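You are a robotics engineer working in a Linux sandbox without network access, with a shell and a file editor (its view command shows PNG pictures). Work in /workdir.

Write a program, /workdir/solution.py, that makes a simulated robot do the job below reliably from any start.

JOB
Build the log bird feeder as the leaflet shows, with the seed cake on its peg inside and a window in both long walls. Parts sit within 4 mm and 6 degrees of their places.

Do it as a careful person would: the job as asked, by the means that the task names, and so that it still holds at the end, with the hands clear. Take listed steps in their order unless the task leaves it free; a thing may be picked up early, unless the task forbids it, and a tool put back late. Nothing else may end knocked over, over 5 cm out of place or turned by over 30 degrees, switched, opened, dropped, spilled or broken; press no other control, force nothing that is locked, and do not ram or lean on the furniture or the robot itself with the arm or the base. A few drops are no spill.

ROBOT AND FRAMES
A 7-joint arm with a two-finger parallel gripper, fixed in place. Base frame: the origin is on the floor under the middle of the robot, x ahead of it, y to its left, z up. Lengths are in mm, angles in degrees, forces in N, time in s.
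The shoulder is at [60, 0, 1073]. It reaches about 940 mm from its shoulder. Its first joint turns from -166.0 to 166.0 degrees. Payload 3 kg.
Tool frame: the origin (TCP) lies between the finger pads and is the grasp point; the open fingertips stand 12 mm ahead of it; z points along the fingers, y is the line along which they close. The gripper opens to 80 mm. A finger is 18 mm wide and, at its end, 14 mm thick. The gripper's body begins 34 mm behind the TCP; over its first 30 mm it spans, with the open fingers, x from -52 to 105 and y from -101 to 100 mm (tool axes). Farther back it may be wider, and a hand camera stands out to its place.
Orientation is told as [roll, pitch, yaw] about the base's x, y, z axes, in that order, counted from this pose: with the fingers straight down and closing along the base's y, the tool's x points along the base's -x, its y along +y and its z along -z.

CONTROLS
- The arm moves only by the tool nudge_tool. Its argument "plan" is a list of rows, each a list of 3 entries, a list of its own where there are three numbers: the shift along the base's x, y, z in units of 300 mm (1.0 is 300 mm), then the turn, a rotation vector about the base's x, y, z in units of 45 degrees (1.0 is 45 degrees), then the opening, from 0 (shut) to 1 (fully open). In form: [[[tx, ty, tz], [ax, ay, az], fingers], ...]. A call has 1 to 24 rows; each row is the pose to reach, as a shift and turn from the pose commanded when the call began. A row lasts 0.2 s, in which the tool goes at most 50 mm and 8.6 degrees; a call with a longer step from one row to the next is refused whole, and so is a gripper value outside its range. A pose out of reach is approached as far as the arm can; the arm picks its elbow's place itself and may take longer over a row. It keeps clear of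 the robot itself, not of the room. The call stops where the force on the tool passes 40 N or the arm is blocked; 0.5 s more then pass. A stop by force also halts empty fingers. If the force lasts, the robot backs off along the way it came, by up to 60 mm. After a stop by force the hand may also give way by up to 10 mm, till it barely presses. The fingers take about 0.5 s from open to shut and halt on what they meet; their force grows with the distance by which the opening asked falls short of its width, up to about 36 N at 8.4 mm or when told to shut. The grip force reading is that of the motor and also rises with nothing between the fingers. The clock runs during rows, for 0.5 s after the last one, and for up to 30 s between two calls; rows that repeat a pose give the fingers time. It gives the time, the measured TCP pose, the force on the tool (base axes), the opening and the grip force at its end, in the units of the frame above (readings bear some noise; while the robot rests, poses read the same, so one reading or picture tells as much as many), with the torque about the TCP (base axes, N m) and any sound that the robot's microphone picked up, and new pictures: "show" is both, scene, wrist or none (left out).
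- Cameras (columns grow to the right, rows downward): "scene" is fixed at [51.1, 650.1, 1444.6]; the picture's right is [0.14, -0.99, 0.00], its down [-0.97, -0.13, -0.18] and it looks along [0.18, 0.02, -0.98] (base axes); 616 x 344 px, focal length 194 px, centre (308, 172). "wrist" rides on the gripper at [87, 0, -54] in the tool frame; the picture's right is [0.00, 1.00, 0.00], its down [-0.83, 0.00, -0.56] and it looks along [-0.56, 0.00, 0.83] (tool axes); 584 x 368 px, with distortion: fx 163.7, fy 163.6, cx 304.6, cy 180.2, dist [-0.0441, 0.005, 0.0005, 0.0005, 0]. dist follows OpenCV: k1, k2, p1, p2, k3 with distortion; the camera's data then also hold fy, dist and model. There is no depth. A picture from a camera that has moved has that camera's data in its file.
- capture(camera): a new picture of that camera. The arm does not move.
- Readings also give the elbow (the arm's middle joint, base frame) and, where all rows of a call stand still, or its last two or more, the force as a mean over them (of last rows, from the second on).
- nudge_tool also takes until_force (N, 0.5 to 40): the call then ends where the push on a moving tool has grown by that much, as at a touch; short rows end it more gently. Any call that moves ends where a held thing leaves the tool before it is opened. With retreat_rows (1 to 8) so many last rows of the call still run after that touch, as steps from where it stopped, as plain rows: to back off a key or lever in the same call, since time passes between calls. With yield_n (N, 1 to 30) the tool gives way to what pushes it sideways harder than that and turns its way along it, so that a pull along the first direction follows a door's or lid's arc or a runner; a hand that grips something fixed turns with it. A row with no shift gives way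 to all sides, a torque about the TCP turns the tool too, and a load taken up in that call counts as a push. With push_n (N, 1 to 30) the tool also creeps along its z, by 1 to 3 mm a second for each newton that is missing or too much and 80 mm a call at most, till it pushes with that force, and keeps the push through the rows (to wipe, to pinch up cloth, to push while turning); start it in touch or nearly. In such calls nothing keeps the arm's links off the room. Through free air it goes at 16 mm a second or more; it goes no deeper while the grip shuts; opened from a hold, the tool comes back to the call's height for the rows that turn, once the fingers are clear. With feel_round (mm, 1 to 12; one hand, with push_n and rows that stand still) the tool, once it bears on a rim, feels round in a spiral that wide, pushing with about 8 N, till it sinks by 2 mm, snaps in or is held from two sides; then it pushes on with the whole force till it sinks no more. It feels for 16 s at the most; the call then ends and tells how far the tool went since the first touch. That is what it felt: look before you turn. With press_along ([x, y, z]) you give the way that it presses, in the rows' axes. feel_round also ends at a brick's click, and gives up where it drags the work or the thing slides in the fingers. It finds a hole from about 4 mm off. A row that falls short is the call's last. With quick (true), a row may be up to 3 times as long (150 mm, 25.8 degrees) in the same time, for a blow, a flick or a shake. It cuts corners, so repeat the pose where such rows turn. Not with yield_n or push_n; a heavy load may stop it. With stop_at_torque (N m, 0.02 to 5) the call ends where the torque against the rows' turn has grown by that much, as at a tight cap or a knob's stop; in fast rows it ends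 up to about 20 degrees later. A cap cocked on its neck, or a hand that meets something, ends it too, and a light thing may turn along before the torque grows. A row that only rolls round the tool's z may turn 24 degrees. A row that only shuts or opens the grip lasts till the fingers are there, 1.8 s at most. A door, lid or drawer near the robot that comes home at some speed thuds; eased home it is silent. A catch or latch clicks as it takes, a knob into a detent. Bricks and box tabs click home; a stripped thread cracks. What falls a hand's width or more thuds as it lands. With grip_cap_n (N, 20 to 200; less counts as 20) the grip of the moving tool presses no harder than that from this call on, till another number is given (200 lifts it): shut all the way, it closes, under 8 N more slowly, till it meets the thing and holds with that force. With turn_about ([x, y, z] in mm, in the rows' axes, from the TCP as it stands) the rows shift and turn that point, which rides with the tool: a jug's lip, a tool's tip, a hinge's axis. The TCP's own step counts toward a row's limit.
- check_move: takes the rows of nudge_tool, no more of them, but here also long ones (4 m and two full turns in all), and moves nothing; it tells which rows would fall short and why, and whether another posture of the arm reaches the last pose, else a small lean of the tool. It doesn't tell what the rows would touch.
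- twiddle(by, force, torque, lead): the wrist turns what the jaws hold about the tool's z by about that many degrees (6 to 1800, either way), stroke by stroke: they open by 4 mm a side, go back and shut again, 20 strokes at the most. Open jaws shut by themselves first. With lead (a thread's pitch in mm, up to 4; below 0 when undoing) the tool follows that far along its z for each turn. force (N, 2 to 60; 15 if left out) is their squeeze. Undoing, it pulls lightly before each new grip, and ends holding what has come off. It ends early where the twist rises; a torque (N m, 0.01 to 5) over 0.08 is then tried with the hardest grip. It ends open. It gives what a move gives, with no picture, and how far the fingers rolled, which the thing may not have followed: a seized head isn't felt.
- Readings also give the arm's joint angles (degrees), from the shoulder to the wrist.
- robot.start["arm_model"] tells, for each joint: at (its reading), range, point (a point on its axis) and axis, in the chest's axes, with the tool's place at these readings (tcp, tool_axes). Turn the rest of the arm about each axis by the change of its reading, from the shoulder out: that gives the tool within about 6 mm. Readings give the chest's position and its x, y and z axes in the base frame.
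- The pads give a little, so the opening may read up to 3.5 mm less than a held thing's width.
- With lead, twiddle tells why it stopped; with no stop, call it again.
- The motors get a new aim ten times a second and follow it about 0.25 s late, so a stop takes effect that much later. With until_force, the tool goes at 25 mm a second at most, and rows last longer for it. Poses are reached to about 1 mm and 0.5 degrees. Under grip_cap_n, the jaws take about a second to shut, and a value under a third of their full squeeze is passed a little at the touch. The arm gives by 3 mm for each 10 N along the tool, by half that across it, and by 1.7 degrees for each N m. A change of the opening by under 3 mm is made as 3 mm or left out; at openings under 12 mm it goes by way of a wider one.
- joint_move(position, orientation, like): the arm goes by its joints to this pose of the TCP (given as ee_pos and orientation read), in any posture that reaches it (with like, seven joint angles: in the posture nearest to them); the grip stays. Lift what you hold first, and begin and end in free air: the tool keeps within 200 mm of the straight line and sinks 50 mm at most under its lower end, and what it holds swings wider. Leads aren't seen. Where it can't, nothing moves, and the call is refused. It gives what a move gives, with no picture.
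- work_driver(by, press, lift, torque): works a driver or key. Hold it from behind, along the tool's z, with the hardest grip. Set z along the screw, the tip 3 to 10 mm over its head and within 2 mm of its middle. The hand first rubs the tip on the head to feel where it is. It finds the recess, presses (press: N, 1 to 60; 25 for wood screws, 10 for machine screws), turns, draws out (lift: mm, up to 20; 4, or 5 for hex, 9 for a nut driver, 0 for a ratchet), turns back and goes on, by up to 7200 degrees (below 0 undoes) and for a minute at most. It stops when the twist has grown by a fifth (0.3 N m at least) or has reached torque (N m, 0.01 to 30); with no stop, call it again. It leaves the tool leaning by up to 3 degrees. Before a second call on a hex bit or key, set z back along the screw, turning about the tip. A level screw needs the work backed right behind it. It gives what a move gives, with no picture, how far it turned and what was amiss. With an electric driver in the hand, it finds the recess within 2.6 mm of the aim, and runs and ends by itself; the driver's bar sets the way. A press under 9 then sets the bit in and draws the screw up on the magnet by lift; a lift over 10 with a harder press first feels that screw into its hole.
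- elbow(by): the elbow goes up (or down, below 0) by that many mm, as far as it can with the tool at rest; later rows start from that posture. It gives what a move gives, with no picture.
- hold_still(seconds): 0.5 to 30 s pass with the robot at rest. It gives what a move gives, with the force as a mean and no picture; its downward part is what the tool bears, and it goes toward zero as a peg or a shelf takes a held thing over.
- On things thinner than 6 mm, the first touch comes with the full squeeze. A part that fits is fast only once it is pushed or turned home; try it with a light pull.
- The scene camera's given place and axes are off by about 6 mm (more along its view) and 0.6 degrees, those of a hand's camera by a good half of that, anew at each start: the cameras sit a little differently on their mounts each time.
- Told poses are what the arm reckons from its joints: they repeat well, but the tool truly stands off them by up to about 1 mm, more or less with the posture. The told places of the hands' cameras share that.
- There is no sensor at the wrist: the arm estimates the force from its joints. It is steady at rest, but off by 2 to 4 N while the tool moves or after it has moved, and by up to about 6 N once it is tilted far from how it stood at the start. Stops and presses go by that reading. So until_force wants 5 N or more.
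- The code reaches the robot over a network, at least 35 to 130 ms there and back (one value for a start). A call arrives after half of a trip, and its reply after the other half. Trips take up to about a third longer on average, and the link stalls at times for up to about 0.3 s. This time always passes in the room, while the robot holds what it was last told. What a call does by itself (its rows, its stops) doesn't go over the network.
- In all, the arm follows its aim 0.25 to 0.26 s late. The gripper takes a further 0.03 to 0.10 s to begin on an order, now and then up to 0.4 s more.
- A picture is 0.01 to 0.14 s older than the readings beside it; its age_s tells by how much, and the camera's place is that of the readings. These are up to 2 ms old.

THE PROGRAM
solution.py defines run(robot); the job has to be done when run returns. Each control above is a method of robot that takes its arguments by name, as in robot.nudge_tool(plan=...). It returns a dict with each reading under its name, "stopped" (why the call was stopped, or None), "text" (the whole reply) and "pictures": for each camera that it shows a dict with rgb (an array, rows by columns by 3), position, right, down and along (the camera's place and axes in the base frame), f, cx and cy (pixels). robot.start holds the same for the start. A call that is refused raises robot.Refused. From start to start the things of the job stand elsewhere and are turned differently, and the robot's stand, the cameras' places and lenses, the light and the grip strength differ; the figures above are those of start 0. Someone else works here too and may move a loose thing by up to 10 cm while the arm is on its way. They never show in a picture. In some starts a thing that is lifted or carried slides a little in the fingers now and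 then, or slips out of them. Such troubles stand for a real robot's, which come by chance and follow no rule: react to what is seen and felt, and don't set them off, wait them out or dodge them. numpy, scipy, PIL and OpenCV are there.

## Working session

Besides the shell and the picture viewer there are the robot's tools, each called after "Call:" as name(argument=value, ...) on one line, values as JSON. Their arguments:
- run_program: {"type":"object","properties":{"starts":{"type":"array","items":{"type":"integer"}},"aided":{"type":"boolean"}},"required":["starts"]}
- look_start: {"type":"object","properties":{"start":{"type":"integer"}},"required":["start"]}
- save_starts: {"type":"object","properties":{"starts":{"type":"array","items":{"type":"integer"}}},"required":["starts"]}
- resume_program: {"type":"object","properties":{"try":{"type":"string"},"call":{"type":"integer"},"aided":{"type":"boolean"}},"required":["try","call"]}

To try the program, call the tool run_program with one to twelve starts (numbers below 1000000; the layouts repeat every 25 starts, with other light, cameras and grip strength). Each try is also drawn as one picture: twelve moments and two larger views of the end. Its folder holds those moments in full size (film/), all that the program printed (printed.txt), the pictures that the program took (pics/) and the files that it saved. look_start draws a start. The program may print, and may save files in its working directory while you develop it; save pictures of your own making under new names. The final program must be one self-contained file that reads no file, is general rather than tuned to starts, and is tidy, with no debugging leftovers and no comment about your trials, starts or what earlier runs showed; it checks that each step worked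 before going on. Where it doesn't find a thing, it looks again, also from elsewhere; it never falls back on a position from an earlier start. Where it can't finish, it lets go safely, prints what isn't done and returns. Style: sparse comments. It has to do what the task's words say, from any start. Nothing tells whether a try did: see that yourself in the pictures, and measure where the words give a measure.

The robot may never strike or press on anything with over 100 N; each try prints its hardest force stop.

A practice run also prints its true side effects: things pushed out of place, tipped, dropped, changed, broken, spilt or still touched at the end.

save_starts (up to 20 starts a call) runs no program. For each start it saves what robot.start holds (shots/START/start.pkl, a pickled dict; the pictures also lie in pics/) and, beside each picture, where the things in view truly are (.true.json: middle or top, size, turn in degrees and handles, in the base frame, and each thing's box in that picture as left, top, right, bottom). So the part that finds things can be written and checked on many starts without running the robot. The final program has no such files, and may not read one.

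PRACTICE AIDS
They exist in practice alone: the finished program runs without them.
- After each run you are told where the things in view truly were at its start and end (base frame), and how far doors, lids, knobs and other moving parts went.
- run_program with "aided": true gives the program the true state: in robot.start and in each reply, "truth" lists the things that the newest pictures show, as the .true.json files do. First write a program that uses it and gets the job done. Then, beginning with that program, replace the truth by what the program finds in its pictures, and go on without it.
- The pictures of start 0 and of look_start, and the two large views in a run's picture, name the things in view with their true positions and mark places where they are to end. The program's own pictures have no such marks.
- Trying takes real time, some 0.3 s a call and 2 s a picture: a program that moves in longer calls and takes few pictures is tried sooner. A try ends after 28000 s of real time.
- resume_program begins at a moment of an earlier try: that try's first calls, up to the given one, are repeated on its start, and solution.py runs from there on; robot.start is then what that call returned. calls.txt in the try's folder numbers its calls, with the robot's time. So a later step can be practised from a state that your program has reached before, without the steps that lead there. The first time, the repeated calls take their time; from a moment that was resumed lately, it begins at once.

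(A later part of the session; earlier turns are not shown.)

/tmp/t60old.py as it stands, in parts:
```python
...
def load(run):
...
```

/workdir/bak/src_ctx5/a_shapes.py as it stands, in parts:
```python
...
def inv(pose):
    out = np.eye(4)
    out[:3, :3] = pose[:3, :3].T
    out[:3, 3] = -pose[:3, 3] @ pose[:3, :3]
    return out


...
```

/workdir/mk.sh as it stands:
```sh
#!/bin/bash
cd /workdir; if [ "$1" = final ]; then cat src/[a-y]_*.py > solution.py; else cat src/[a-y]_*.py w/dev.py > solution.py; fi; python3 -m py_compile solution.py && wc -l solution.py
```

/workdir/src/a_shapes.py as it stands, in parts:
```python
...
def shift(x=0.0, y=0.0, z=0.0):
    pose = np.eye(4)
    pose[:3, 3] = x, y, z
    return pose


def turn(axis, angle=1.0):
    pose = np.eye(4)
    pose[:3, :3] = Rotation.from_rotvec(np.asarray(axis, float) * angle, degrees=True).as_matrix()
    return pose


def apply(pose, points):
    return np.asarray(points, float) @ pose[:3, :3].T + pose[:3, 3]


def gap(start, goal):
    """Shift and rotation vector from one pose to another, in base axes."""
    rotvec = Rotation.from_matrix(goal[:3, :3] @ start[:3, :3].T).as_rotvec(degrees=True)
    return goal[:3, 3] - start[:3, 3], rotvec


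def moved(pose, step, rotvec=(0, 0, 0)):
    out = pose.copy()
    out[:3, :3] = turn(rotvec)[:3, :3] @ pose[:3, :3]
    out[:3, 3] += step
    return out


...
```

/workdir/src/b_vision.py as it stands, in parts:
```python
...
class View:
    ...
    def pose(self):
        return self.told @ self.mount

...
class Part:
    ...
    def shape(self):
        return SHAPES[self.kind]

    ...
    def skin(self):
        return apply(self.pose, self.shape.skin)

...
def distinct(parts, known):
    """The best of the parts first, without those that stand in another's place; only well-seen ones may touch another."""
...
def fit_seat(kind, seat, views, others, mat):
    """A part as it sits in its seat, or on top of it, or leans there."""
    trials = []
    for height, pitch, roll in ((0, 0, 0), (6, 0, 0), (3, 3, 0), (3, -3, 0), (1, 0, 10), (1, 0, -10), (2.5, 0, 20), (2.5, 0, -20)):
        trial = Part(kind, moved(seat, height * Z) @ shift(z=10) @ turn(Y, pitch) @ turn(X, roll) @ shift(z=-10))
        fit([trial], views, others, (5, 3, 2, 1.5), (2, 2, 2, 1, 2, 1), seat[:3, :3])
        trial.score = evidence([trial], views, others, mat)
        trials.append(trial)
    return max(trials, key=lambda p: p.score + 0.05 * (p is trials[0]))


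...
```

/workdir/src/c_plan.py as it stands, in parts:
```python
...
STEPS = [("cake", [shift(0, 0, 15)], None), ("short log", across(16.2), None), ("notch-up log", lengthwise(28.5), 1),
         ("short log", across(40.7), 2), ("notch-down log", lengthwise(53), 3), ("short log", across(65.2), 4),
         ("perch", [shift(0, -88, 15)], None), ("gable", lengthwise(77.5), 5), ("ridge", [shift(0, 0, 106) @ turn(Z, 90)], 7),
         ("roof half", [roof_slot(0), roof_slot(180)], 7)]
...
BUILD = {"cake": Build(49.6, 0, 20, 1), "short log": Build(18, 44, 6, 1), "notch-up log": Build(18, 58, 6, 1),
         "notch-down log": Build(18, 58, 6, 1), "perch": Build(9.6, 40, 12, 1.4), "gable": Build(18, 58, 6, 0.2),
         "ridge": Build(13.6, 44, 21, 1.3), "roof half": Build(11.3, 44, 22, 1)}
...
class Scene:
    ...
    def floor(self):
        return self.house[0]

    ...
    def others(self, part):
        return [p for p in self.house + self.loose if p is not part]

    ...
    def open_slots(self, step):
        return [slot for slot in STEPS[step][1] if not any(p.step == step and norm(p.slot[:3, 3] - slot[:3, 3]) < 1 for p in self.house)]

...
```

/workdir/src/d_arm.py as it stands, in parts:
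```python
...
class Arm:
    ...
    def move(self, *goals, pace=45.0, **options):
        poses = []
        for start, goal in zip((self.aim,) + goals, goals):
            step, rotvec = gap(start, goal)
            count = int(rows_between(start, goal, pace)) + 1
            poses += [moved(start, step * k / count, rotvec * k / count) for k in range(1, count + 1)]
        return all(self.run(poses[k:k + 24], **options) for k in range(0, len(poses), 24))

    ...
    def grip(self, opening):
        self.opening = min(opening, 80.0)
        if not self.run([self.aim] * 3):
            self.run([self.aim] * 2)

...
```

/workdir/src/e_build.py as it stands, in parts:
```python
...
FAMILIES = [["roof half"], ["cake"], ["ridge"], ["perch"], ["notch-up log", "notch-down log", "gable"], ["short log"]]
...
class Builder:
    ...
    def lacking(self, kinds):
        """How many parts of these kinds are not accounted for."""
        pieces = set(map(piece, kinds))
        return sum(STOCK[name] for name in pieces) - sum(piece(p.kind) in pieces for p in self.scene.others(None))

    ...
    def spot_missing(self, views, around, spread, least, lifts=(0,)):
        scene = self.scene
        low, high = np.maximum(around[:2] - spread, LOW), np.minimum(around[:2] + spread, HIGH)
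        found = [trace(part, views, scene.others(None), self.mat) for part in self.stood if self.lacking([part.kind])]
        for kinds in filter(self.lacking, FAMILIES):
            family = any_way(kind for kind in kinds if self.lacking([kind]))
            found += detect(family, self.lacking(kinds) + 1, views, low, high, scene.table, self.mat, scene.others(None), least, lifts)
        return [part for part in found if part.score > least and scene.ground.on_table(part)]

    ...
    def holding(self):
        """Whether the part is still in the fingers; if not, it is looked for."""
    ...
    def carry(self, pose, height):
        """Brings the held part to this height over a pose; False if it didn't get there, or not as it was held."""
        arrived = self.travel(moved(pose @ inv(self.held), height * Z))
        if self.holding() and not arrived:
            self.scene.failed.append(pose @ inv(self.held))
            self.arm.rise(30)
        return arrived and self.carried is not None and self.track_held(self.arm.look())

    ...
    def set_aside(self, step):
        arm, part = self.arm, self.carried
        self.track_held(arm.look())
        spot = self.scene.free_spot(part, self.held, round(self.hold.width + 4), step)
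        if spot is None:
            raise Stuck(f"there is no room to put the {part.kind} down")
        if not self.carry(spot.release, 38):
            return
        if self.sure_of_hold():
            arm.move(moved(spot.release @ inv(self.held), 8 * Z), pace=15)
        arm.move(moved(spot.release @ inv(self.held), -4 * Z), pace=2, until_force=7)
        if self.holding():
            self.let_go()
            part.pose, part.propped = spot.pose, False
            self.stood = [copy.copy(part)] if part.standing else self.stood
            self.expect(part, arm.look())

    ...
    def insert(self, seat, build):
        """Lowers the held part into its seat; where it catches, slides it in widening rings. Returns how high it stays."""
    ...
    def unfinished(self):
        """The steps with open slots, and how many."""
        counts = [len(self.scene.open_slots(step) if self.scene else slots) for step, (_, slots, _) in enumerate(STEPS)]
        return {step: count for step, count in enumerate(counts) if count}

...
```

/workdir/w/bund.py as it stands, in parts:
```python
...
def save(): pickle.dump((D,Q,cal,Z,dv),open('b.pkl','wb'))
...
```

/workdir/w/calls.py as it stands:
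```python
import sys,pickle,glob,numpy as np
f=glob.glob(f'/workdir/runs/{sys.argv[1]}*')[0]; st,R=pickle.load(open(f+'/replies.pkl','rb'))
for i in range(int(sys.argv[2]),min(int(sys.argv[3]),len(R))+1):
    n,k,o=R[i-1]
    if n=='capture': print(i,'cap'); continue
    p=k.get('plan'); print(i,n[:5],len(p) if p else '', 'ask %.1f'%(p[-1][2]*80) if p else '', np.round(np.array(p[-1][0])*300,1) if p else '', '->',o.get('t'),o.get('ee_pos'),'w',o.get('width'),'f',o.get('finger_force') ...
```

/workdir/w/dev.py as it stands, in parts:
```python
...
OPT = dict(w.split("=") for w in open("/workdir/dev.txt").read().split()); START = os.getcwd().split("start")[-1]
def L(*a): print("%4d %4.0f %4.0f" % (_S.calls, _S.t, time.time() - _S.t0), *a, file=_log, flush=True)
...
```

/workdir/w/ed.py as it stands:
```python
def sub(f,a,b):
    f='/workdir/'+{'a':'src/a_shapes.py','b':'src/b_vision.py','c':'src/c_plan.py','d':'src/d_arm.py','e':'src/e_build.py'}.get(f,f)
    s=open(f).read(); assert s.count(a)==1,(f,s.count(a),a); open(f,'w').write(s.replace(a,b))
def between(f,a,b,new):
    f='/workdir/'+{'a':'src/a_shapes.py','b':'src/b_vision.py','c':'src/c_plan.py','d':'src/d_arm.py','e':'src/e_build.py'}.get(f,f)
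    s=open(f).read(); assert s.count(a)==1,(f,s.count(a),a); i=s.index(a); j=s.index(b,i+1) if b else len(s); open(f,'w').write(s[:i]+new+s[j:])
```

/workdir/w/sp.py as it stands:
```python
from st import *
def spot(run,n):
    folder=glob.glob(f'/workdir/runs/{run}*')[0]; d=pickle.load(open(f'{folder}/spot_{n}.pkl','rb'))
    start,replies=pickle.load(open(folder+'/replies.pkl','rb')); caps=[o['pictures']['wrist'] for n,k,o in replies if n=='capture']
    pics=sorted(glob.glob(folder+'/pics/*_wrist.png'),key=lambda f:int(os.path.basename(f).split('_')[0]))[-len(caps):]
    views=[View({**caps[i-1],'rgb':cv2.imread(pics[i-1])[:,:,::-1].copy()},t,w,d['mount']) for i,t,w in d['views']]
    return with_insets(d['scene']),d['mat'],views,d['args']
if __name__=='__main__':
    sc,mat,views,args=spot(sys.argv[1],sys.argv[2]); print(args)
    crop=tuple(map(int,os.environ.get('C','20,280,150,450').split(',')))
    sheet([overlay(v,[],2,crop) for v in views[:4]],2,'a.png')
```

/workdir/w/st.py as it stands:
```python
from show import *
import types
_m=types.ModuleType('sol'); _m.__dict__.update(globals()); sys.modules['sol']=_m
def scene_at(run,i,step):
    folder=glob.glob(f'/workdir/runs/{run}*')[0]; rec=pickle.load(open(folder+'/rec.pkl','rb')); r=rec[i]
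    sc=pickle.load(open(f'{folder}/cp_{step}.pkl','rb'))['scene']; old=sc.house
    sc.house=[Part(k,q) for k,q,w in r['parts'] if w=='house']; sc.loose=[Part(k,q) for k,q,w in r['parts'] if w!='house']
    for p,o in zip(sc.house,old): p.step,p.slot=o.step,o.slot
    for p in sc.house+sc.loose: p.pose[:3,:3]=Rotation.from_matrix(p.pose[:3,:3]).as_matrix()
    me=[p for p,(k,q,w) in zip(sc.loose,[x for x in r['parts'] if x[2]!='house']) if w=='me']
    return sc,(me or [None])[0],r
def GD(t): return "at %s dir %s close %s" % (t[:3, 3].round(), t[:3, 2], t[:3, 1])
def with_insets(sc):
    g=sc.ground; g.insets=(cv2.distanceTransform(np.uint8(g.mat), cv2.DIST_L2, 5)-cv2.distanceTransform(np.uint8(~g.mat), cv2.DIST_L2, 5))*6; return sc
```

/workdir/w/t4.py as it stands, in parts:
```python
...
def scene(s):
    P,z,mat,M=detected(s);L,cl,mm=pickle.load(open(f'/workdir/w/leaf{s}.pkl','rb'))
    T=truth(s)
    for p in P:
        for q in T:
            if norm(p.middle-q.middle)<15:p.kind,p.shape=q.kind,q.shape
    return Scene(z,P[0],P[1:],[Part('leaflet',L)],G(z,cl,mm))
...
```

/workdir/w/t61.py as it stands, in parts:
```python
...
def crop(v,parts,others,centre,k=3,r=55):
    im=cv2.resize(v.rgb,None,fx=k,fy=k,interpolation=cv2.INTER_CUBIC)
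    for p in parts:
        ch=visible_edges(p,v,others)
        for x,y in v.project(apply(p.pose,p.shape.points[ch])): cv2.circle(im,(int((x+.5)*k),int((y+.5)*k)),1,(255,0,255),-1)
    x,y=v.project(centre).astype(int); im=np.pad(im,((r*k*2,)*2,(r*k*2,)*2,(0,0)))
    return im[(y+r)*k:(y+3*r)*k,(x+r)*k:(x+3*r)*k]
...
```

View /workdir/runs/066_start577/film.png

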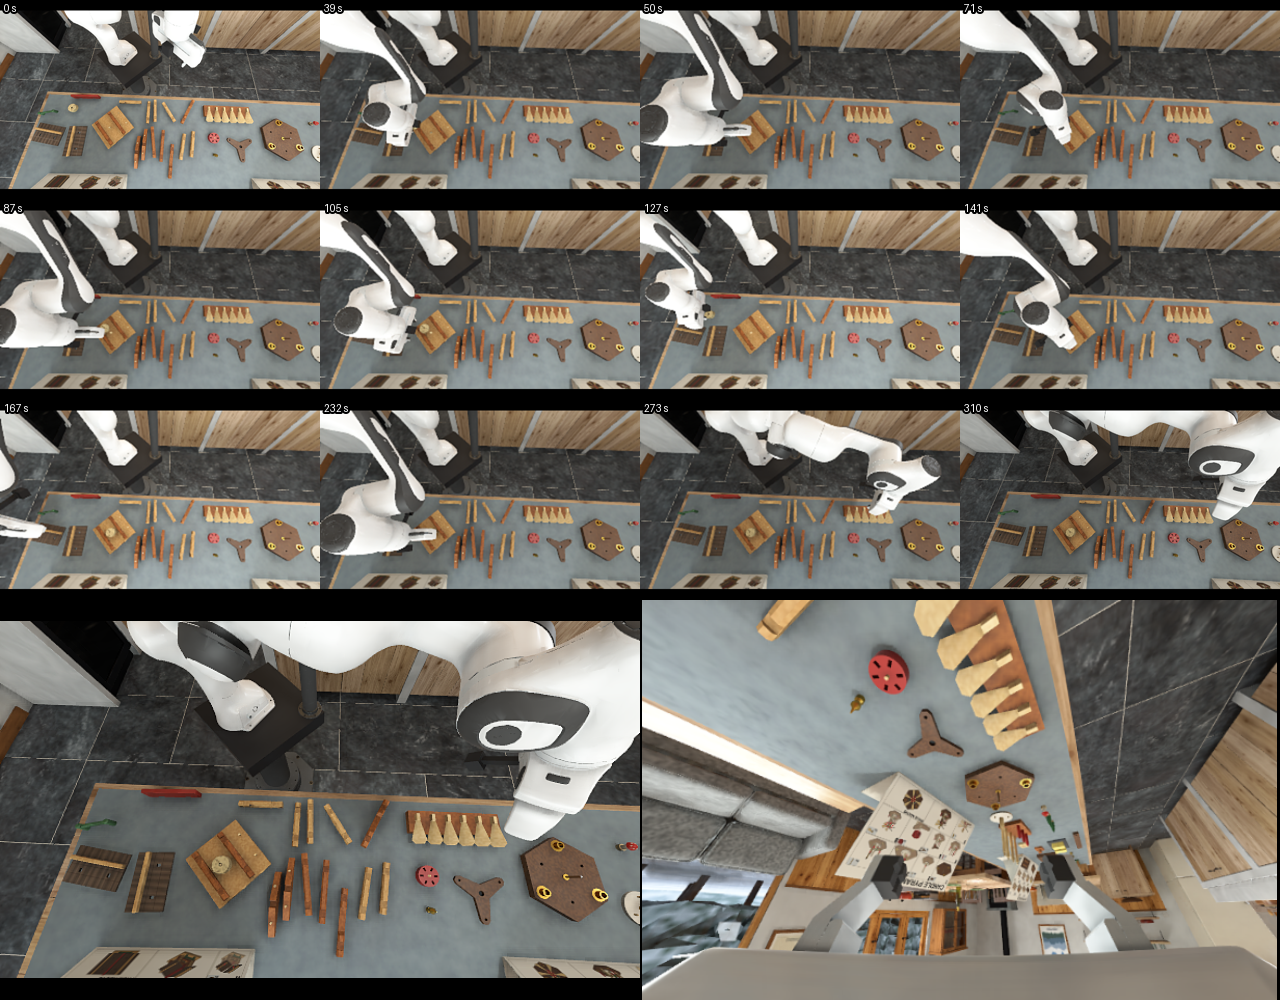

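```bash
cd /workdir; grep -B5 -A5 "TRAVEL FAILED" runs/066_start586/log.txt runs/066_start581/log.txt -h | cut -c1-260; python3 w/calls.py 066_start586 158 164 | cut -c1-300; cat > w/t67.py <<'E'
from sp import *
B=Builder.__new__(Builder); B.stood=[]
files=sorted(f for pat in sys.argv[1:] for f in glob.glob(f'/workdir/runs/{pat}*/spot_*.pkl'))
for f in files:
    run,n=f.split('/')[3],f.split('_')[-1][:-4]
    try: sc,mat,views,args=spot(run,n)
    except Exception as e: continue
    B.scene,B.mat=sc,mat
    for step in B.unfinished():
        kind=STEPS[step][0]
        if B.lacking([kind]):
            for slot in sc.open_slots(step):
                seat=sc.floor.pose@slot
                p=fit_seat(kind,seat,views,sc.others(None),mat)
                if p.score>0.25: print(run,n,len(views),args[1:3],kind,'%.2f'%p.score,np.concatenate(gap(seat,p.pose)).round(),'kept' if distinct([p],sc.others(None)) else 'overlap',flush=True)
        break
E
cd w; (timeout 560 python3 t67.py 06 > /tmp/o1.txt 2>&1 &  timeout 560 python3 t67.py 04 05 > /tmp/o2.txt 2>&1; wait); cat /tmp/o2.txt; cat /tmp/o1.txt | cut -c1-150
```

```text
  84  132  196   there True cake 0.73 [ 0.56 -0.95  0.25 -2.16 -0.55 -0.01]
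  89  139  203 STOP stopped in row 3: the held thing left the tool; the commanded pose is now the measured one [518.3, 369.5, 775.8] [2.4, 0.2, -0.5] 47.0
  91  141  207   SET ASIDE
  92  141  209   held 0.44 [-0. -0.  0. -0.  0.  0.] w 47.0
  93  142  211 STOP stopped in row 2: the held thing left the tool; the commanded pose is now the measured one [517.7, 369.1, 832.6] [1.1, 0.3, -2.1] 47.0
  93  142  211   TRAVEL FAILED [530.43  11.33 798.78  48.71  20.05   0.06] [589.    38.87 832.79  48.33  21.6    0.2 ] [30.5, 35.0, 13.5, 104.4, -26.1, 60.4, -27.6] []
  94  143  213 pick cake [519. 369. 824.] c2.2 at [ 0.  0. 17.] dir [-0.    0.17 -0.98] close [1. 0. 0.] open 72
  96  144  216   there False cake 0.44 [0. 0. 0. 0. 0. 0.]
  96  144  216   BACK OFF [ 11.04  -0.13 -53.94   0.08   0.05   0.23] 72.3
  97  145  217   SEARCH [('cake', 1)] [518.53 369.22 824.28]
  99  147  221    spotted 1 (260, 0.55, (0,)) []
--
 182  303  460 pick cake [364. 340. 767.] c6.2 at [ 0.  0. 17.] dir [ 0.17  0.04 -0.98] close [-0.26  0.97  0.  ] open 56
 185  312  469   there True cake 0.66 [ 1.7  -0.25 -1.4  -2.51  1.04 -0.02]
 192  320  483   SET ASIDE
 193  320  484   held 0.41 [-0. -0.  0. -0.  0. -0.] w 47.3
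 194  322  488 STOP stopped in row 7: the held thing left the tool; the commanded pose is now the measured one [480.2, 264.4, 829.6] [-1.0, 1.6, -1.6] 46.9
 194  322  488   TRAVEL FAILED [517.36  24.21 795.32 110.45 -10.07  -0.08] [497.58  32.06 829.41 110.44 -10.     0.6 ] [-99.6, -28.4, 131.7, 131.6, 47.1, 43.2, -146.6] []
 196  323  490   SEARCH [('cake', 1)] [481.82 263.95 824.28]
 198  326  496    spotted 1 (260, 0.55, (0,)) [('cake', array([503., 284., 761.]), 0.72, array([-0.,  1.,  0.]), True)]
 198  326  496   SEARCHED [('cake', array([503., 284., 761.]), 0.72, array([-0.,  1.,  0.]), True)] missing []
 198  326  496 pick cake [503. 284. 761.] c15.7 at [ 0.  5. 12.] dir [ 0. -1. -0.] close [-1. -0.  0.] open 72
 200  332  504   there True cake 0.65 [-1.53  1.54 -2.85  0.96  0.37 -0.01]
158 nudge 10 ask 47.0 [  80.7 -218.   -17.4] -> 232.0 [627.2, 115.8, 795.7] w 46.4 f 1.3 [1.6, 0.2, -0.2] 
159 cap
160 nudge 21 ask 47.0 [  0.3  -0.1 -41.8] -> 236.8 [627.0, 115.2, 754.4] w 46.6 f 1.4 [0.9, 0.0, 0.6] 
161 nudge 3 ask 53.6 [0. 0. 0.] -> 237.6 [626.7, 115.1, 754.1] w 53.4 f 0.0 [0.5, 0.0, -0.2] stopped in row 1: the force on the tool passe
162 nudge 2 ask 53.6 [0. 0. 0.] -> 238.6 [626.7, 115.2, 754.1] w 53.4 f 0.1 [1.1, 0.2, -1.3] 
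163 nudge 5 ask 53.6 [-4.5  2.6 49.5] -> 240.1 [622.6, 117.8, 803.2] w 53.4 f 0.0 [1.0, 1.2, -1.6] 
164 cap
041_start308 1 1 (260, 0.55) gable 0.61 [ -2.  -2.   3. -14.  14.  -0.] kept
041_start308 2 4 (260, 0.4) gable 0.61 [ -2.  -2.   3. -14.  14.  -0.] kept
041_start308 3 7 (2000, 0.15) gable 0.61 [ -2.  -2.   3. -14.  13.  -0.] kept
041_start316 1 1 (260, 0.55) short log 0.30 [ 1. -1.  1.  0.  0.  0.] kept
048_start453 1 1 (260, 0.55) short log 0.32 [ 0.  0. -0.  0. -1.  0.] kept
055_start543 3 4 (260, 0.4) perch 0.52 [ 1. -0. -0. -1. -1.  0.] overlap
055_start545 1 1 (260, 0.55) short log 0.26 [ 2.  2.  3. -0. -0. -0.] kept
056_start568 1 1 (260, 0.55) gable 0.27 [1. 1. 3. 2. 3. 0.] kept
065_start575 10 1 (260, 0.55) cake 0.65 [ 1.  0.  0. -0. -0.  0.] kept
065_start575 11 3 (260, 0.4) cake 0.64 [ 0. -0. -0. -1.  0.  0.] kept
065_start575 14 1 (260, 0.55) cake 0.67 [ 1.  0. -0.  0.  0. -0.] kept
065_start575 15 4 (260, 0.4) cake 0.69 [ 0.  0.  0. -0.  0.  0.] kept
065_start575 7 1 (260, 0.55) cake 0.80 [ 0.  0. -1. -0. -0.  0.] kept
065_start575 8 4 (260, 0.4) cake 0.70 [-0. -0. -0. -1.  1.  0.] kept
065_start575 9 7 (2000, 0.15) cake 0.58 [-0.  0.  0. -1.  0. -0.] kept
065_start577 10 1 (260, 0.55) cake 0.79 [ 1. -0. -2. -1.  0.  0.] kept
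065_start577 11 4 (260, 0.4) cake 0.74 [ 1. -1. -0. -1.  0. -0.] kept
065_start577 3 1 (260, 0.55) cake 0.86 [ 1.  0. -1.  0. -0.  0.] kept
065_start577 4 4 (260, 0.4) cake 0.72 [ 1. -0. -0. -1.  0.  0.] kept
065_start577 5 7 (2000, 0.15) cake 0.67 [ 1. -0. -0. -1. -0.  0.] kept
065_start580 7 4 (260, 0.4) cake 0.29 [3. 3. 5. 1. 0. 0.] kept
066_start577 12 1 (260, 0.55) cake 0.77 [ 0.  0. -1. -1.  0.  0.] kept
066_start577 13 4 (260, 0.4) cake 0.70 [-0. -0. -0. -2.  0. -0.] kept
066_start577 14 7 (2000, 0.15) cake 0.66 [-0. -0. -0. -1. -1.  0.] kept
066_start577 5 1 (260, 0.55) cake 0.80 [-0. -0. -1. -1.  0.  0.] kept
066_start577 6 4 (260, 0.4) cake 0.72 [-0. -0. -0. -2.  0.  0.] kept
066_start577 7 7 (2000, 0.15) cake 0.63 [-0.  0. -0. -1. -0.  0.] kept
066_start581 1 1 (260, 0.55) cake 0.87 [-1.  0. -1. -0.  0. -0.] kept
066_start581 2 4 (260, 0.4) cake 0.77 [-1. -0. -1. -1.  1.  0.] kept
066_start581 3 7 (2000, 0.15) cake 0.77 [-1.  1. -1.  1. -1. -0.] kept
066_start581 4 1 (260, 0.55) cake 0.81 [-1.  0. -0. -1.  1. -0.] kept
066_start581 5 3 (260, 0.4) cake 0.75 [-1. -0. -0. -2.  1. -0.] kept
066_start581 8 1 (260, 0.55) cake 0.89 [-1.  0. -1. -0.  0. -0.] kept
066_start581 9 4 (260, 0.4) cake 0.75 [-1. -0. -0. -1.  1.  0.] kept
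066_start582 1 1 (260, 0.55) cake 0.34 [ -1.  -3.   4. -15.  13.   0.] overlap
066_start582 2 4 (260, 0.4) cake 0.33 [ -1.  -3.   3. -14.  14.   0.] overlap
066_start584 10 1 (260, 0.55) cake 0.30 [-2. -2. -0.  0. -0. -0.] overlap
066_start585 6 1 (260, 0.55) cake 0.44 [ 3.  3.  7. -0. -0.  0.] kept
066_start585 7 4 (260, 0.4) cake 0.31 [ -0.  -3.   3. -18.   8.   0.] overlap
```

```bash
cd /workdir; python3 - <<'E'
import sys; sys.path.insert(0,'w')
from ed import *
sub('b','''        trial = Part(kind, moved(seat, height * Z) @ shift(z=10) @ turn(Y, pitch) @ turn(X, roll) @ shift(z=-10))
''','''        trial = Part(kind, moved(seat, height * Z) @ shift(z=10) @ turn(Y, pitch) @ turn(X, roll) @ shift(z=-10), propped=True)
''')
sub('e','''        for kinds in filter(self.lacking, FAMILIES):
            family =''','''        step = min(self.unfinished(), default=0)
        if self.lacking([kind := STEPS[step][0]]):
            found += [fit_seat(kind, scene.floor.pose @ slot, views, scene.others(None), self.mat) for slot in scene.open_slots(step)]
        for kinds in filter(self.lacking, FAMILIES):
            family =''')
sub('e','''        arm.move(moved(spot.release @ inv(self.held), -4 * Z), pace=2, until_force=7)
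        if self.holding():''','''        arm.move(moved(spot.release @ inv(self.held), (-1.5 if part.kind == "cake" else -4) * Z), pace=2, until_force=7)
        if self.holding():''')
E
grep -n -B2 -A14 "def spot_missing" src/e_build.py; cat w/exp_drop*.py 2>/dev/null | head -60; ls w/exp*
```

```text
158-                self.scene.ground.explain(part)
159-
160:    def spot_missing(self, views, around, spread, least, lifts=(0,)):
161-        scene = self.scene
162-        low, high = np.maximum(around[:2] - spread, LOW), np.minimum(around[:2] + spread, HIGH)
163-        found = [trace(part, views, scene.others(None), self.mat) for part in self.stood if self.lacking([part.kind])]
164-        step = min(self.unfinished(), default=0)
165-        if self.lacking([kind := STEPS[step][0]]):
166-            found += [fit_seat(kind, scene.floor.pose @ slot, views, scene.others(None), self.mat) for slot in scene.open_slots(step)]
167-        for kinds in filter(self.lacking, FAMILIES):
168-            family = any_way(kind for kind in kinds if self.lacking([kind]))
169-            found += detect(family, self.lacking(kinds) + 1, views, low, high, scene.table, self.mat, scene.others(None), least, lifts)
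170-        return [part for part in found if part.score > least and scene.ground.on_table(part)]
171-
172-    def examine(self, around, heights, lifts=(0,)):
173-        """Looks at a place from several sides, till what is missing has been found there."""
174-        views = []
def _build(b):
    arm, scene = b.arm, b.scene
    for kind in OPT["kinds"].split("/")[int(START) % 2].replace("_", " ").split(","):
        L("#### TEST", kind)
        g = min((scene.grasp(p, scene.others(p)) for p in scene.loose if p.kind == kind and p.pose[2, 2] > .99), key=lambda g: g.cost)
        if not b.pick(g): continue
        spot = scene.free_spot(b.carried, b.held, 24, 0)
        if not b.carry(spot.pose, 80): continue
        aim = arm.aim; side = 1 if (aim[:3, 1] @ (aim[:3, 3] - SHOULDER)) < 0 else -1
        arm.move(aim @ turn(X, 65 * side)); arm.grip(40); arm.move(aim); arm.grip(0)
        known = [p for p in scene.loose if p is not b.carried]
        b.holding()
        for k in range(6):
            new = [p for p in scene.loose if piece(p.kind) == piece(kind) and not any(norm(p.middle - q.middle) < 8 for q in known)]
            if not new: L("#### LOST"); break
            p = new[0]; L("#### STATE", p.kind, p.middle, p.pose[2, :3], p.score)
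            if p.pose[2, 2] > 0.99: break
            g = scene.next_grasp(p)
            if g.tool is None: L("#### NO GRASP"); break
            if b.pick(g): b.set_aside(0)
            if g.part is not p: known.append(g.part)
Builder.build = _build
w/exp1.py
w/exp2.py
w/exp3.py
w/exp4.py
w/exp5.py
w/exp_c2.py
w/exp_cake.py
w/exp_drag.py
w/exp_drop.py
w/exp_inspect.py
```

```bash
cd /workdir; cat > w/exp_over.py <<'E'
_rng = np.random.default_rng(int(START) + int(OPT.get("seed", 0)))
_drops = list(_rng.choice(np.arange(1, 10), int(OPT["drops"]), replace=False))
_bi = Builder.build_in
def _build_in(b, step, slot, variant):
    arm, part = b.arm, b.carried
    if step in _drops and (len(b.scene.open_slots(step)) == 1 or _rng.random() < 0.5):
        _drops.remove(step)
        seat = b.scene.floor.pose @ slot @ variant
        case = np.zeros(3) if _rng.random() < 0.4 else turn(Z, _rng.uniform(0, 360))[:3, 0] * _rng.uniform(5, 70)
        high = BUILD[part.kind].depth + (_rng.uniform(14, 38) if not case.any() else 38)
        if case.any():
            top = max(p.skin[:, 2].max() for p in b.scene.house)
            high = max(high, top + 20 - apply(seat, part.shape.corners)[:, 2].min())
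        if b.carry(moved(seat, case), max(high, BUILD[part.kind].depth + 38)):
            arm.move(moved(seat @ inv(b.held), case + high * Z), pace=15)
            L("#### DROP", part.kind, step, (case @ b.scene.floor.pose[:3, :3]).round(), round(high))
            old = list(b.scene.loose)
            arm.grip(b.hold.width + 12); arm.grip(0)
            if b.holding(): L("#### still held"); return
            L("#### LANDED", [(p.kind, apply(inv(b.scene.floor.pose), p.middle).round(), p.pose[2, :3], round(p.score, 2)) for p in b.scene.loose if p not in old])
        return
    return _bi(b, step, slot, variant)
Builder.build_in = _build_in
E
echo "skip=060 exp=exp_over.py drops=2" > dev.txt; ./mk.sh
```

```text
2076 solution.py
```

Call:
run_program(starts=[575,576,577,578,579,580,581,582,583,584,585,586])

```text
start 575: the program ran to its end; ended at 844 s after 531 calls; force stops 0; side effects: none; picture: runs/067_start575/film.png
truly, at the start (base frame, mm): feeder floor middle [406.0, 503.0, 758.0], turned -131.0 degrees; seed cake middle [406.0, 289.0, 752.0], turned -23.0 degrees; short log middle [-73.0, 679.0, 752.0], turned -158.0 degrees; short log middle [3.0, 605.0, 752.0], turned -137.0 degrees; window log middle [73.0, 826.0, 752.0], turned 77.0 degrees; window log middle [143.0, 739.0, 752.0], turned 43.0 degrees; short log middle [58.0, 553.0, 752.0], turned 76.0 degrees; short log middle [217.0, 349.0, 752.0], turned -69.0 degrees; window log middle [175.0, 691.0, 752.0], turned 50.0 degrees; window log middle [222.0, 680.0, 752.0], turned 45.0 degrees; short log middle [126.0, 504.0, 752.0], turned 52.0 degrees; short log middle [146.0, 456.0, 752.0], turned 47.0 degrees; gable middle [253.0, 642.0, 764.0], turned -135.0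 degrees; roof half middle [552.0, 381.0, 750.0], turned -38.0 degrees; gable middle [297.0, 624.0, 764.0], turned 46.0 degrees; roof half middle [725.0, 306.0, 750.0], turned -110.0 degrees
truly, at the end (base frame, mm): feeder floor middle [406.0, 503.0, 758.0], turned -131.0 degrees; seed cake middle [416.0, 493.0, 768.0], turned 117.0 degrees; short log middle [-73.0, 679.0, 752.0], turned -158.0 degrees; short log middle [3.0, 605.0, 752.0], turned -137.0 degrees; window log middle [73.0, 826.0, 752.0], turned 77.0 degrees; window log middle [143.0, 739.0, 752.0], turned 43.0 degrees; short log middle [58.0, 553.0, 752.0], turned 76.0 degrees; short log middle [379.0, 449.0, 768.0], turned -41.0 degrees; window log middle [175.0, 691.0, 752.0], turned 50.0 degrees; window log middle [222.0, 680.0, 752.0], turned 45.0 degrees; short log middle [522.0, 219.0, 752.0], turned -46.0 degrees; short log middle [476.0, 565.0, 765.0], turned 101.0 degrees; gable middle [253.0, 642.0, 764.0], turned -135.0 degrees; roof half middle [552.0, 381.0, 750.0], turned -38.0 degrees; gable middle [297.0, 624.0, 764.0], turned 46.0 degrees; roof half middle [725.0, 306.0, 750.0], turned -110.0 degrees
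Stopped: a part would not go in. Not built in: 1 x short log, 2 x notch-up log, 2 x short log, 2 x notch-down log, 2 x short log, 1 x perch, 2 x gable, 1 x ridge, 2 x roof half.
real 1636 s, 198 pictures

start 576: the program ran to its end; ended at 512 s after 360 calls; force stops 0; side effects: none; picture: runs/067_start576/film.png
truly, at the start (base frame, mm): 
truly, at the end (base frame, mm): feeder floor middle [616.0, -91.0, 758.0], turned 10.0 degrees; window log middle [622.0, -119.0, 780.0], turned -170.0 degrees; short log middle [670.0, -65.0, 817.0], turned -80.0 degrees; short log middle [671.0, -66.0, 793.0], turned 100.0 degrees; short log middle [557.0, -86.0, 768.0], turned -80.0 degrees; gable middle [605.0, -32.0, 842.0], turned 10.0 degrees; roof half middle [674.0, -65.0, 854.0], turned 10.0 degrees; gable middle [620.0, -119.0, 842.0], turned 10.0 degrees; roof half middle [552.0, -86.0, 854.0], turned -171.0 degrees; ridge beam middle [613.0, -75.0, 866.0], turned -80.0 degrees; perch middle [628.0, -162.0, 773.0], turned 10.0 degrees; leaflet middle [906.0, -39.0, 873.0], turned -92.0 degrees
The bird feeder is built.
real 878 s, 87 pictures

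start 577: the program ran to its end; ended at 447 s after 293 calls; force stops 0; side effects: none; picture: runs/067_start577/film.png
truly, at the start (base frame, mm): 
truly, at the end (base frame, mm): feeder floor middle [377.0, 401.0, 758.0], turned -91.0 degrees; seed cake middle [392.0, 401.0, 768.0], turned 149.0 degrees; short log middle [392.0, 459.0, 817.0], turned -2.0 degrees; short log middle [391.0, 343.0, 817.0], turned 179.0 degrees; window log middle [348.0, 401.0, 780.0], turned -91.0 degrees; window log middle [436.0, 400.0, 780.0], turned -91.0 degrees; short log middle [393.0, 459.0, 793.0], turned 179.0 degrees; short log middle [391.0, 343.0, 793.0], turned -1.0 degrees; window log middle [436.0, 400.0, 805.0], turned 90.0 degrees; window log middle [348.0, 402.0, 805.0], turned 89.0 degrees; short log middle [392.0, 459.0, 768.0], turned -1.0 degrees; short log middle [391.0, 343.0, 768.0], turned 179.0 degrees; gable middle [300.0, 604.0, 764.0], turned 44.0 degrees; roof half middle [586.0, 319.0, 750.0], turned -42.0 degrees; gable middle [355.0, 608.0, 764.0], turned 45.0 degrees; roof half middle [683.0, 180.0, 750.0], turned -143.0 degrees
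Stopped: no perch was found. Not built in: 1 x perch, 2 x gable, 1 x ridge, 2 x roof half.
real 744 s, 79 pictures

start 578: the program ran to its end; ended at 606 s after 405 calls; force stops 0; side effects: none; picture: runs/067_start578/film.png
truly, at the start (base frame, mm): feeder floor middle [530.0, 122.0, 758.0], turned 90.0 degrees; seed cake middle [664.0, -88.0, 752.0], turned -11.0 degrees; short log middle [215.0, 404.0, 752.0], turned 51.0 degrees; short log middle [215.0, 333.0, 752.0], turned 48.0 degrees; window log middle [381.0, 658.0, 752.0], turned 68.0 degrees; window log middle [413.0, 543.0, 752.0], turned 62.0 degrees; short log middle [129.0, 424.0, 752.0], turned 30.0 degrees; short log middle [282.0, 268.0, 752.0], turned 18.0 degrees; window log middle [404.0, 429.0, 752.0], turned 51.0 degrees; window log middle [434.0, 397.0, 752.0], turned 45.0 degrees; short log middle [345.0, 215.0, 752.0], turned 48.0 degrees; short log middle [378.0, 195.0, 752.0], turned 45.0 degrees; gable middle [471.0, 384.0, 764.0], turned 43.0 degrees; roof half middle [748.0, 32.0, 750.0], turned -34.0 degrees; gable middle [671.0, 277.0, 764.0], turned -42.0 degrees; roof half middle [945.0, -9.0, 750.0], turned -50.0 degrees
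truly, at the end (base frame, mm): feeder floor middle [531.0, 122.0, 758.0], turned 90.0 degrees; gable middle [560.0, 123.0, 842.0], turned 90.0 degrees; roof half middle [516.0, 61.0, 854.0], turned -90.0 degrees; gable middle [472.0, 123.0, 842.0], turned -90.0 degrees; roof half middle [516.0, 185.0, 854.0], turned 90.0 degrees; ridge beam middle [517.0, 123.0, 866.0], turned 0.0 degrees; leaflet middle [737.0, 472.0, 873.0], turned -38.0 degrees
The bird feeder is built.
real 1044 s, 95 pictures

start 579: the program ran to its end; ended at 1020 s after 563 calls; force stops 0; side effects: none; picture: runs/067_start579/film.png
truly, at the start (base frame, mm): feeder floor middle [359.0, 496.0, 758.0], turned 100.0 degrees; seed cake middle [436.0, 322.0, 752.0], turned 129.0 degrees; short log middle [-99.0, 311.0, 752.0], turned -34.0 degrees; short log middle [-145.0, 571.0, 752.0], turned 47.0 degrees; window log middle [-2.0, 735.0, 752.0], turned -82.0 degrees; window log middle [-23.0, 501.0, 752.0], turned 97.0 degrees; short log middle [52.0, 351.0, 752.0], turned 83.0 degrees; short log middle [197.0, 337.0, 752.0], turned 104.0 degrees; window log middle [24.0, 543.0, 752.0], turned 90.0 degrees; window log middle [70.0, 549.0, 752.0], turned 96.0 degrees; short log middle [118.0, 339.0, 752.0], turned 101.0 degrees; short log middle [301.0, 297.0, 752.0], turned 139.0 degrees; gable middle [120.0, 526.0, 764.0], turned -85.0 degrees; roof half middle [545.0, 508.0, 750.0], turned 0.0 degrees; gable middle [202.0, 584.0, 764.0], turned 76.0 degrees; roof half middle [675.0, 584.0, 750.0], turned 176.0 degrees
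truly, at the end (base frame, mm): feeder floor middle [359.0, 496.0, 758.0], turned 100.0 degrees; gable middle [300.0, 485.0, 842.0], turned -80.0 degrees; roof half middle [333.0, 554.0, 854.0], turned 101.0 degrees; gable middle [386.0, 501.0, 842.0], turned 100.0 degrees; roof half middle [354.0, 432.0, 854.0], turned -80.0 degrees; ridge beam middle [343.0, 492.0, 866.0], turned -170.0 degrees; perch middle [431.0, 509.0, 773.0], turned 100.0 degrees
The bird feeder is built.
real 1612 s, 168 pictures

start 580: the program ran to its end; ended at 395 s after 212 calls; force stops 5, the hardest at 54 N; side effects: none; picture: runs/067_start580/film.png
truly, at the start (base frame, mm): 
truly, at the end (base frame, mm): 
Stopped: there is no room to put the short log down. Not built in: 1 x short log, 2 x notch-up log, 2 x short log, 2 x notch-down log, 2 x short log, 1 x perch, 2 x gable, 1 x ridge, 2 x roof half.
real 682 s, 66 pictures

start 581: the program ran to its end; ended at 672 s after 424 calls; force stops 0; side effects: none; picture: runs/067_start581/film.png
truly, at the start (base frame, mm): 
truly, at the end (base frame, mm): feeder floor middle [315.0, 325.0, 758.0], turned -132.0 degrees; short log middle [288.0, 272.0, 768.0], turned 138.0 degrees; gable middle [359.0, 286.0, 842.0], turned 48.0 degrees; roof half middle [368.0, 362.0, 854.0], turned 48.0 degrees; gable middle [294.0, 345.0, 842.0], turned 48.0 degrees; roof half middle [285.0, 270.0, 854.0], turned -132.0 degrees; ridge beam middle [326.0, 315.0, 866.0], turned -42.0 degrees; perch middle [261.0, 374.0, 773.0], turned -132.0 degrees
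The bird feeder is built.
real 1101 s, 100 pictures

start 582: the program ran to its end; ended at 422 s after 291 calls; force stops 0; side effects: none; picture: runs/067_start582/film.png
truly, at the start (base frame, mm): 
truly, at the end (base frame, mm): feeder floor middle [384.0, 468.0, 758.0], turned -37.0 degrees; seed cake middle [393.0, 480.0, 768.0], turned -154.0 degrees; short log middle [347.0, 515.0, 817.0], turned -127.0 degrees; short log middle [440.0, 446.0, 817.0], turned 53.0 degrees; window log middle [419.0, 516.0, 780.0], turned -37.0 degrees; window log middle [366.0, 446.0, 780.0], turned 144.0 degrees; short log middle [346.0, 515.0, 793.0], turned 53.0 degrees; short log middle [439.0, 447.0, 793.0], turned 54.0 degrees; window log middle [419.0, 516.0, 805.0], turned 144.0 degrees; window log middle [366.0, 446.0, 805.0], turned 144.0 degrees; short log middle [346.0, 515.0, 768.0], turned 53.0 degrees; short log middle [439.0, 446.0, 768.0], turned 53.0 degrees; gable middle [243.0, 649.0, 764.0], turned 42.0 degrees; roof half middle [556.0, 376.0, 750.0], turned 122.0 degrees; gable middle [339.0, 616.0, 764.0], turned 42.0 degrees; roof half middle [700.0, 256.0, 750.0], turned -35.0 degrees
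Stopped: no perch was found. Not built in: 1 x perch, 2 x gable, 1 x ridge, 2 x roof half.
real 646 s, 79 pictures

start 583: the program ran to its end; ended at 528 s after 298 calls; force stops 7, the hardest at 53 N; side effects: none; picture: runs/067_start583/film.png
truly, at the start (base frame, mm): feeder floor middle [429.0, 286.0, 758.0], turned -43.0 degrees; seed cake middle [577.0, 243.0, 752.0], turned -45.0 degrees; short log middle [134.0, 589.0, 752.0], turned 46.0 degrees; short log middle [165.0, 548.0, 752.0], turned 40.0 degrees; window log middle [302.0, 738.0, 752.0], turned 73.0 degrees; window log middle [204.0, 813.0, 752.0], turned 56.0 degrees; short log middle [203.0, 522.0, 752.0], turned 45.0 degrees; short log middle [225.0, 482.0, 752.0], turned 41.0 degrees; window log middle [332.0, 635.0, 752.0], turned 45.0 degrees; window log middle [368.0, 603.0, 752.0], turned 45.0 degrees; short log middle [94.0, 660.0, 752.0], turned 69.0 degrees; short log middle [305.0, 432.0, 752.0], turned -85.0 degrees; gable middle [387.0, 570.0, 764.0], turned 45.0 degrees; roof half middle [710.0, 303.0, 750.0], turned -49.0 degrees; gable middle [529.0, 539.0, 764.0], turned 95.0 degrees; roof half middle [767.0, 115.0, 750.0], turned -5.0 degrees
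truly, at the end (base frame, mm): feeder floor middle [430.0, 288.0, 758.0], turned -44.0 degrees; seed cake middle [440.0, 298.0, 768.0], turned -13.0 degrees; short log middle [482.0, 258.0, 793.0], turned 46.0 degrees; short log middle [399.0, 339.0, 768.0], turned 46.0 degrees; window log middle [410.0, 267.0, 781.0], turned 136.0 degrees; window log middle [472.0, 330.0, 781.0], turned 136.0 degrees; short log middle [197.0, 571.0, 776.0], turned 45.0 degrees; short log middle [212.0, 495.0, 749.0], turned 44.0 degrees; window log middle [332.0, 635.0, 752.0], turned 45.0 degrees; window log middle [368.0, 603.0, 752.0], turned 45.0 degrees; short log middle [482.0, 258.0, 768.0], turned -135.0 degrees; gable middle [387.0, 570.0, 764.0], turned 45.0 degrees; roof half middle [710.0, 303.0, 750.0], turned -49.0 degrees; gable middle [529.0, 539.0, 764.0], turned 95.0 degrees; roof half middle [767.0, 115.0, 750.0], turned -5.0 degrees; ridge beam middle [534.0, 74.0, 760.0], turned -46.0 degrees
Stopped: there is no room to put the short log down. Not built in: 1 x short log, 2 x notch-down log, 2 x short log, 1 x perch, 2 x gable, 1 x ridge, 2 x roof half.
real 930 s, 76 pictures

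start 584: the program ran to its end; ended at 724 s after 393 calls; force stops 0; side effects: none; picture: runs/067_start584/film.png
truly, at the start (base frame, mm): 
truly, at the end (base frame, mm): feeder floor middle [495.0, 475.0, 758.0], turned -136.0 degrees; seed cake middle [506.0, 464.0, 768.0], turned 47.0 degrees; short log middle [547.0, 505.0, 817.0], turned 134.0 degrees; short log middle [547.0, 504.0, 793.0], turned 134.0 degrees; window log middle [475.0, 495.0, 780.0], turned 44.0 degrees; window log middle [536.0, 431.0, 780.0], turned 44.0 degrees; window log middle [475.0, 496.0, 805.0], turned 44.0 degrees; short log middle [463.0, 423.0, 768.0], turned 134.0 degrees; short log middle [547.0, 504.0, 768.0], turned 134.0 degrees; gable middle [535.0, 432.0, 842.0], turned 44.0 degrees; roof half middle [461.0, 421.0, 854.0], turned -136.0 degrees; gable middle [474.0, 496.0, 842.0], turned 44.0 degrees; roof half middle [601.0, 529.0, 793.0], turned 40.0 degrees; ridge beam middle [505.0, 464.0, 866.0], turned -46.0 degrees; perch middle [445.0, 527.0, 773.0], turned -137.0 degrees; leaflet middle [712.0, 632.0, 873.0], turned -41.0 degrees
Stopped: the hand can't get at a roof half. Not built in: 1 x roof half.
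real 1218 s, 96 pictures

start 585: the program ran to its end; ended at 528 s after 365 calls; force stops 0; side effects: none; picture: runs/067_start585/film.png
truly, at the start (base frame, mm): 
truly, at the end (base frame, mm): feeder floor middle [473.0, 356.0, 758.0], turned -19.0 degrees; short log middle [424.0, 390.0, 768.0], turned 71.0 degrees; gable middle [464.0, 329.0, 842.0], turned 161.0 degrees; roof half middle [420.0, 391.0, 854.0], turned 161.0 degrees; gable middle [493.0, 412.0, 842.0], turned 161.0 degrees; roof half middle [537.0, 350.0, 854.0], turned -19.0 degrees; ridge beam middle [478.0, 371.0, 866.0], turned -109.0 degrees; leaflet middle [675.0, 515.0, 873.0], turned -46.0 degrees
The bird feeder is built.
real 915 s, 83 pictures

start 586: the program ran to its end; ended at 590 s after 364 calls; force stops 0; side effects: none; picture: runs/067_start586/film.png
truly, at the start (base frame, mm): 
truly, at the end (base frame, mm): feeder floor middle [476.0, 390.0, 758.0], turned -146.0 degrees; seed cake middle [485.0, 378.0, 768.0], turned -175.0 degrees; short log middle [532.0, 410.0, 768.0], turned -56.0 degrees; window log middle [460.0, 413.0, 780.0], turned 35.0 degrees; window log middle [510.0, 341.0, 780.0], turned 35.0 degrees; window log middle [460.0, 413.0, 805.0], turned 35.0 degrees; window log middle [510.0, 341.0, 805.0], turned 35.0 degrees; short log middle [532.0, 410.0, 817.0], turned -55.0 degrees; short log middle [437.0, 343.0, 817.0], turned 125.0 degrees; gable middle [509.0, 340.0, 842.0], turned 35.0 degrees; roof half middle [642.0, 281.0, 750.0], turned -56.0 degrees; gable middle [473.0, 409.0, 826.0], turned 59.0 degrees; roof half middle [810.0, 182.0, 750.0], turned -157.0 degrees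; ridge beam middle [544.0, 44.0, 760.0], turned -43.0 degrees; perch middle [435.0, 450.0, 773.0], turned -146.0 degrees; fan vane middle [-25.0, 668.0, 766.0], turned 45.0 degrees
Stopped: no gable was found. Not built in: 1 x gable, 1 x ridge, 2 x roof half.
real 1065 s, 101 pictures
```

```bash
cd /workdir; for d in runs/067_*; do echo == $d; grep -E '####|END' $d/log.txt | sed 's/array//g' | cut -c1-170 ; done
```

```text
== runs/067_start575
  55   84  144 #### DROP short log 1 [34. 53.  0.] 44
  66   99  170 #### LANDED [('short log', ([-40.,  57.,  34.]), ([ 0.35,  0.94, -0.06]), 0.56)]
 531  844 1636 END pics 198
== runs/067_start576
  52   78  132 #### DROP short log 1 [0. 0. 0.] 29
  57   85  140 #### LANDED [('short log', ([58.,  0., 28.]), ([ 0.01, -0.02,  1.  ]), 0.68)]
 360  512  878 END pics 87
== runs/067_start577
 165  246  396 #### DROP notch-down log 4 [0. 0. 0.] 32
 170  251  404 #### LANDED [('notch-down log', ([  2., -44.,  65.]), ([0.01, 0.  , 1.  ]), 0.61)]
 233  341  554 #### DROP perch 6 [17. 24. -0.] 94
 264  392  651 #### LANDED []
 293  447  744 END pics 79
== runs/067_start578
 142  203  298 #### DROP notch-down log 4 [  4. -16.  -0.] 44
 153  219  344 #### LANDED [('notch-down log', ([-1., 29., 71.]), ([0.  , 0.03, 1.  ]), 0.66)]
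 267  388  605 #### DROP gable 7 [0. 0. 0.] 37
 278  403  636 #### LANDED [('gable', ([  1.,  33., 100.]), ([-0.01,  0.9 ,  0.44]), 0.66)]
 405  606 1044 END pics 95
== runs/067_start579
 106  154  234 #### DROP short log 3 [39.  7. -0.] 44
 111  162  241 #### LANDED [('short log', ([173.,   9.,  11.]), ([-0.  ,  0.71,  0.71]), 0.72)]
 328  495  783 #### DROP ridge 8 [-39.  38.  -0.] 59
 363  565  899 #### LANDED []
 563 1020 1612 END pics 168
== runs/067_start580
  33   56   86 #### DROP short log 1 [-2. -8. -0.] 44
  64  120  189 #### LANDED [('short log', ([-56.,  -8.,  34.]), ([0.  , 0.69, 0.72]), 0.65)]
 212  395  682 END pics 66
== runs/067_start581
  49   77  124 #### DROP short log 1 [26. -5. -0.] 44
  60   93  159 #### LANDED [('short log', ([-56.,  -5.,  38.]), ([ 0.  ,  0.98, -0.18]), 0.65)]
 284  451  726 #### DROP perch 6 [ 39. -13.  -0.] 94
 298  469  757 #### LANDED [('perch', ([  39., -101.,   33.]), ([0.  , 0.02, 1.  ]), 0.57)]
 424  672 1101 END pics 100
== runs/067_start582
 110  162  245 #### DROP short log 3 [0. 0. 0.] 39
 115  167  250 #### LANDED [('short log', ([58., -1., 54.]), ([-0.01,  0.  ,  1.  ]), 0.84)]
 231  323  477 #### DROP perch 6 [57. 12. -0.] 94
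 262  371  565 #### LANDED []
 291  422  646 END pics 79
== runs/067_start583
 148  228  348 #### DROP short log 3 [  0. -13.   0.] 44
 179  294  473 #### LANDED []
 297  528  930 END pics 76
== runs/067_start584
 122  179  260 #### DROP short log 3 [0. 0. 0.] 33
 127  186  266 #### LANDED [('short log', ([-58.,   1.,  53.]), ([-0.01,  0.  ,  1.  ]), 0.57)]
 350  541  906 #### DROP roof half 9 [-6.  7.  0.] 72
 384  651 1110 #### LANDED []
 393  723 1218 END pics 96
== runs/067_start585
  51   76  123 #### DROP short log 1 [-42.  27.  -0.] 44
  56   81  130 #### LANDED [('short log', ([-100.,   28.,   12.]), ([ 0., -0.,  1.]), 0.78)]
 135  194  296 #### DROP short log 3 [0. 0. 0.] 36
 140  199  302 #### LANDED [('short log', ([58., -0., 52.]), ([-0.  , -0.03,  1.  ]), 0.79)]
 365  528  915 END pics 83
== runs/067_start586
 106  159  258 #### DROP short log 3 [-64. -20.  -0.] 44
 117  174  298 #### LANDED [('short log', ([ 174., -141.,   28.]), ([ 0.03, -0.01,  1.  ]), 0.47)]
 316  496  906 #### DROP gable 7 [-37.  14.   0.] 69
 341  530  976 #### LANDED []
 364  590 1065 END pics 101
```

```bash
cd /workdir; cat > w/t68.py <<'E'
from t61 import *
rows=[]
for a in sys.argv[2:]:
    s,k=a.split(':'); run=f'{sys.argv[1]}_start{s}'
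    ks=sorted(int(f.split('_')[-1][:-4]) for f in glob.glob(f'/workdir/runs/{run}/spot_*.pkl'))
    ks=[j for j in ks if len(pickle.load(open(f'/workdir/runs/{run}/spot_{j}.pkl','rb'))['views'])==4]
    k=ks[int(k)]; st,V=spot(run,k); print(run,k)
    rows.append(np.hstack([crop(v,[],[],st['scene'].floor.middle,1,150) if 0 else cv2.resize(crop(v,[],[],st['scene'].floor.middle+20*Z,2,100),(340,340),interpolation=cv2.INTER_AREA) for v in V]))
Image.fromarray(np.vstack(rows)).save('/tmp/a.png')
E
cd w; python3 t68.py 067 575:0 577:-1 582:-1 586:-1
```

```text
067_start575 2
067_start577 8
067_start582 8
067_start586 14
```

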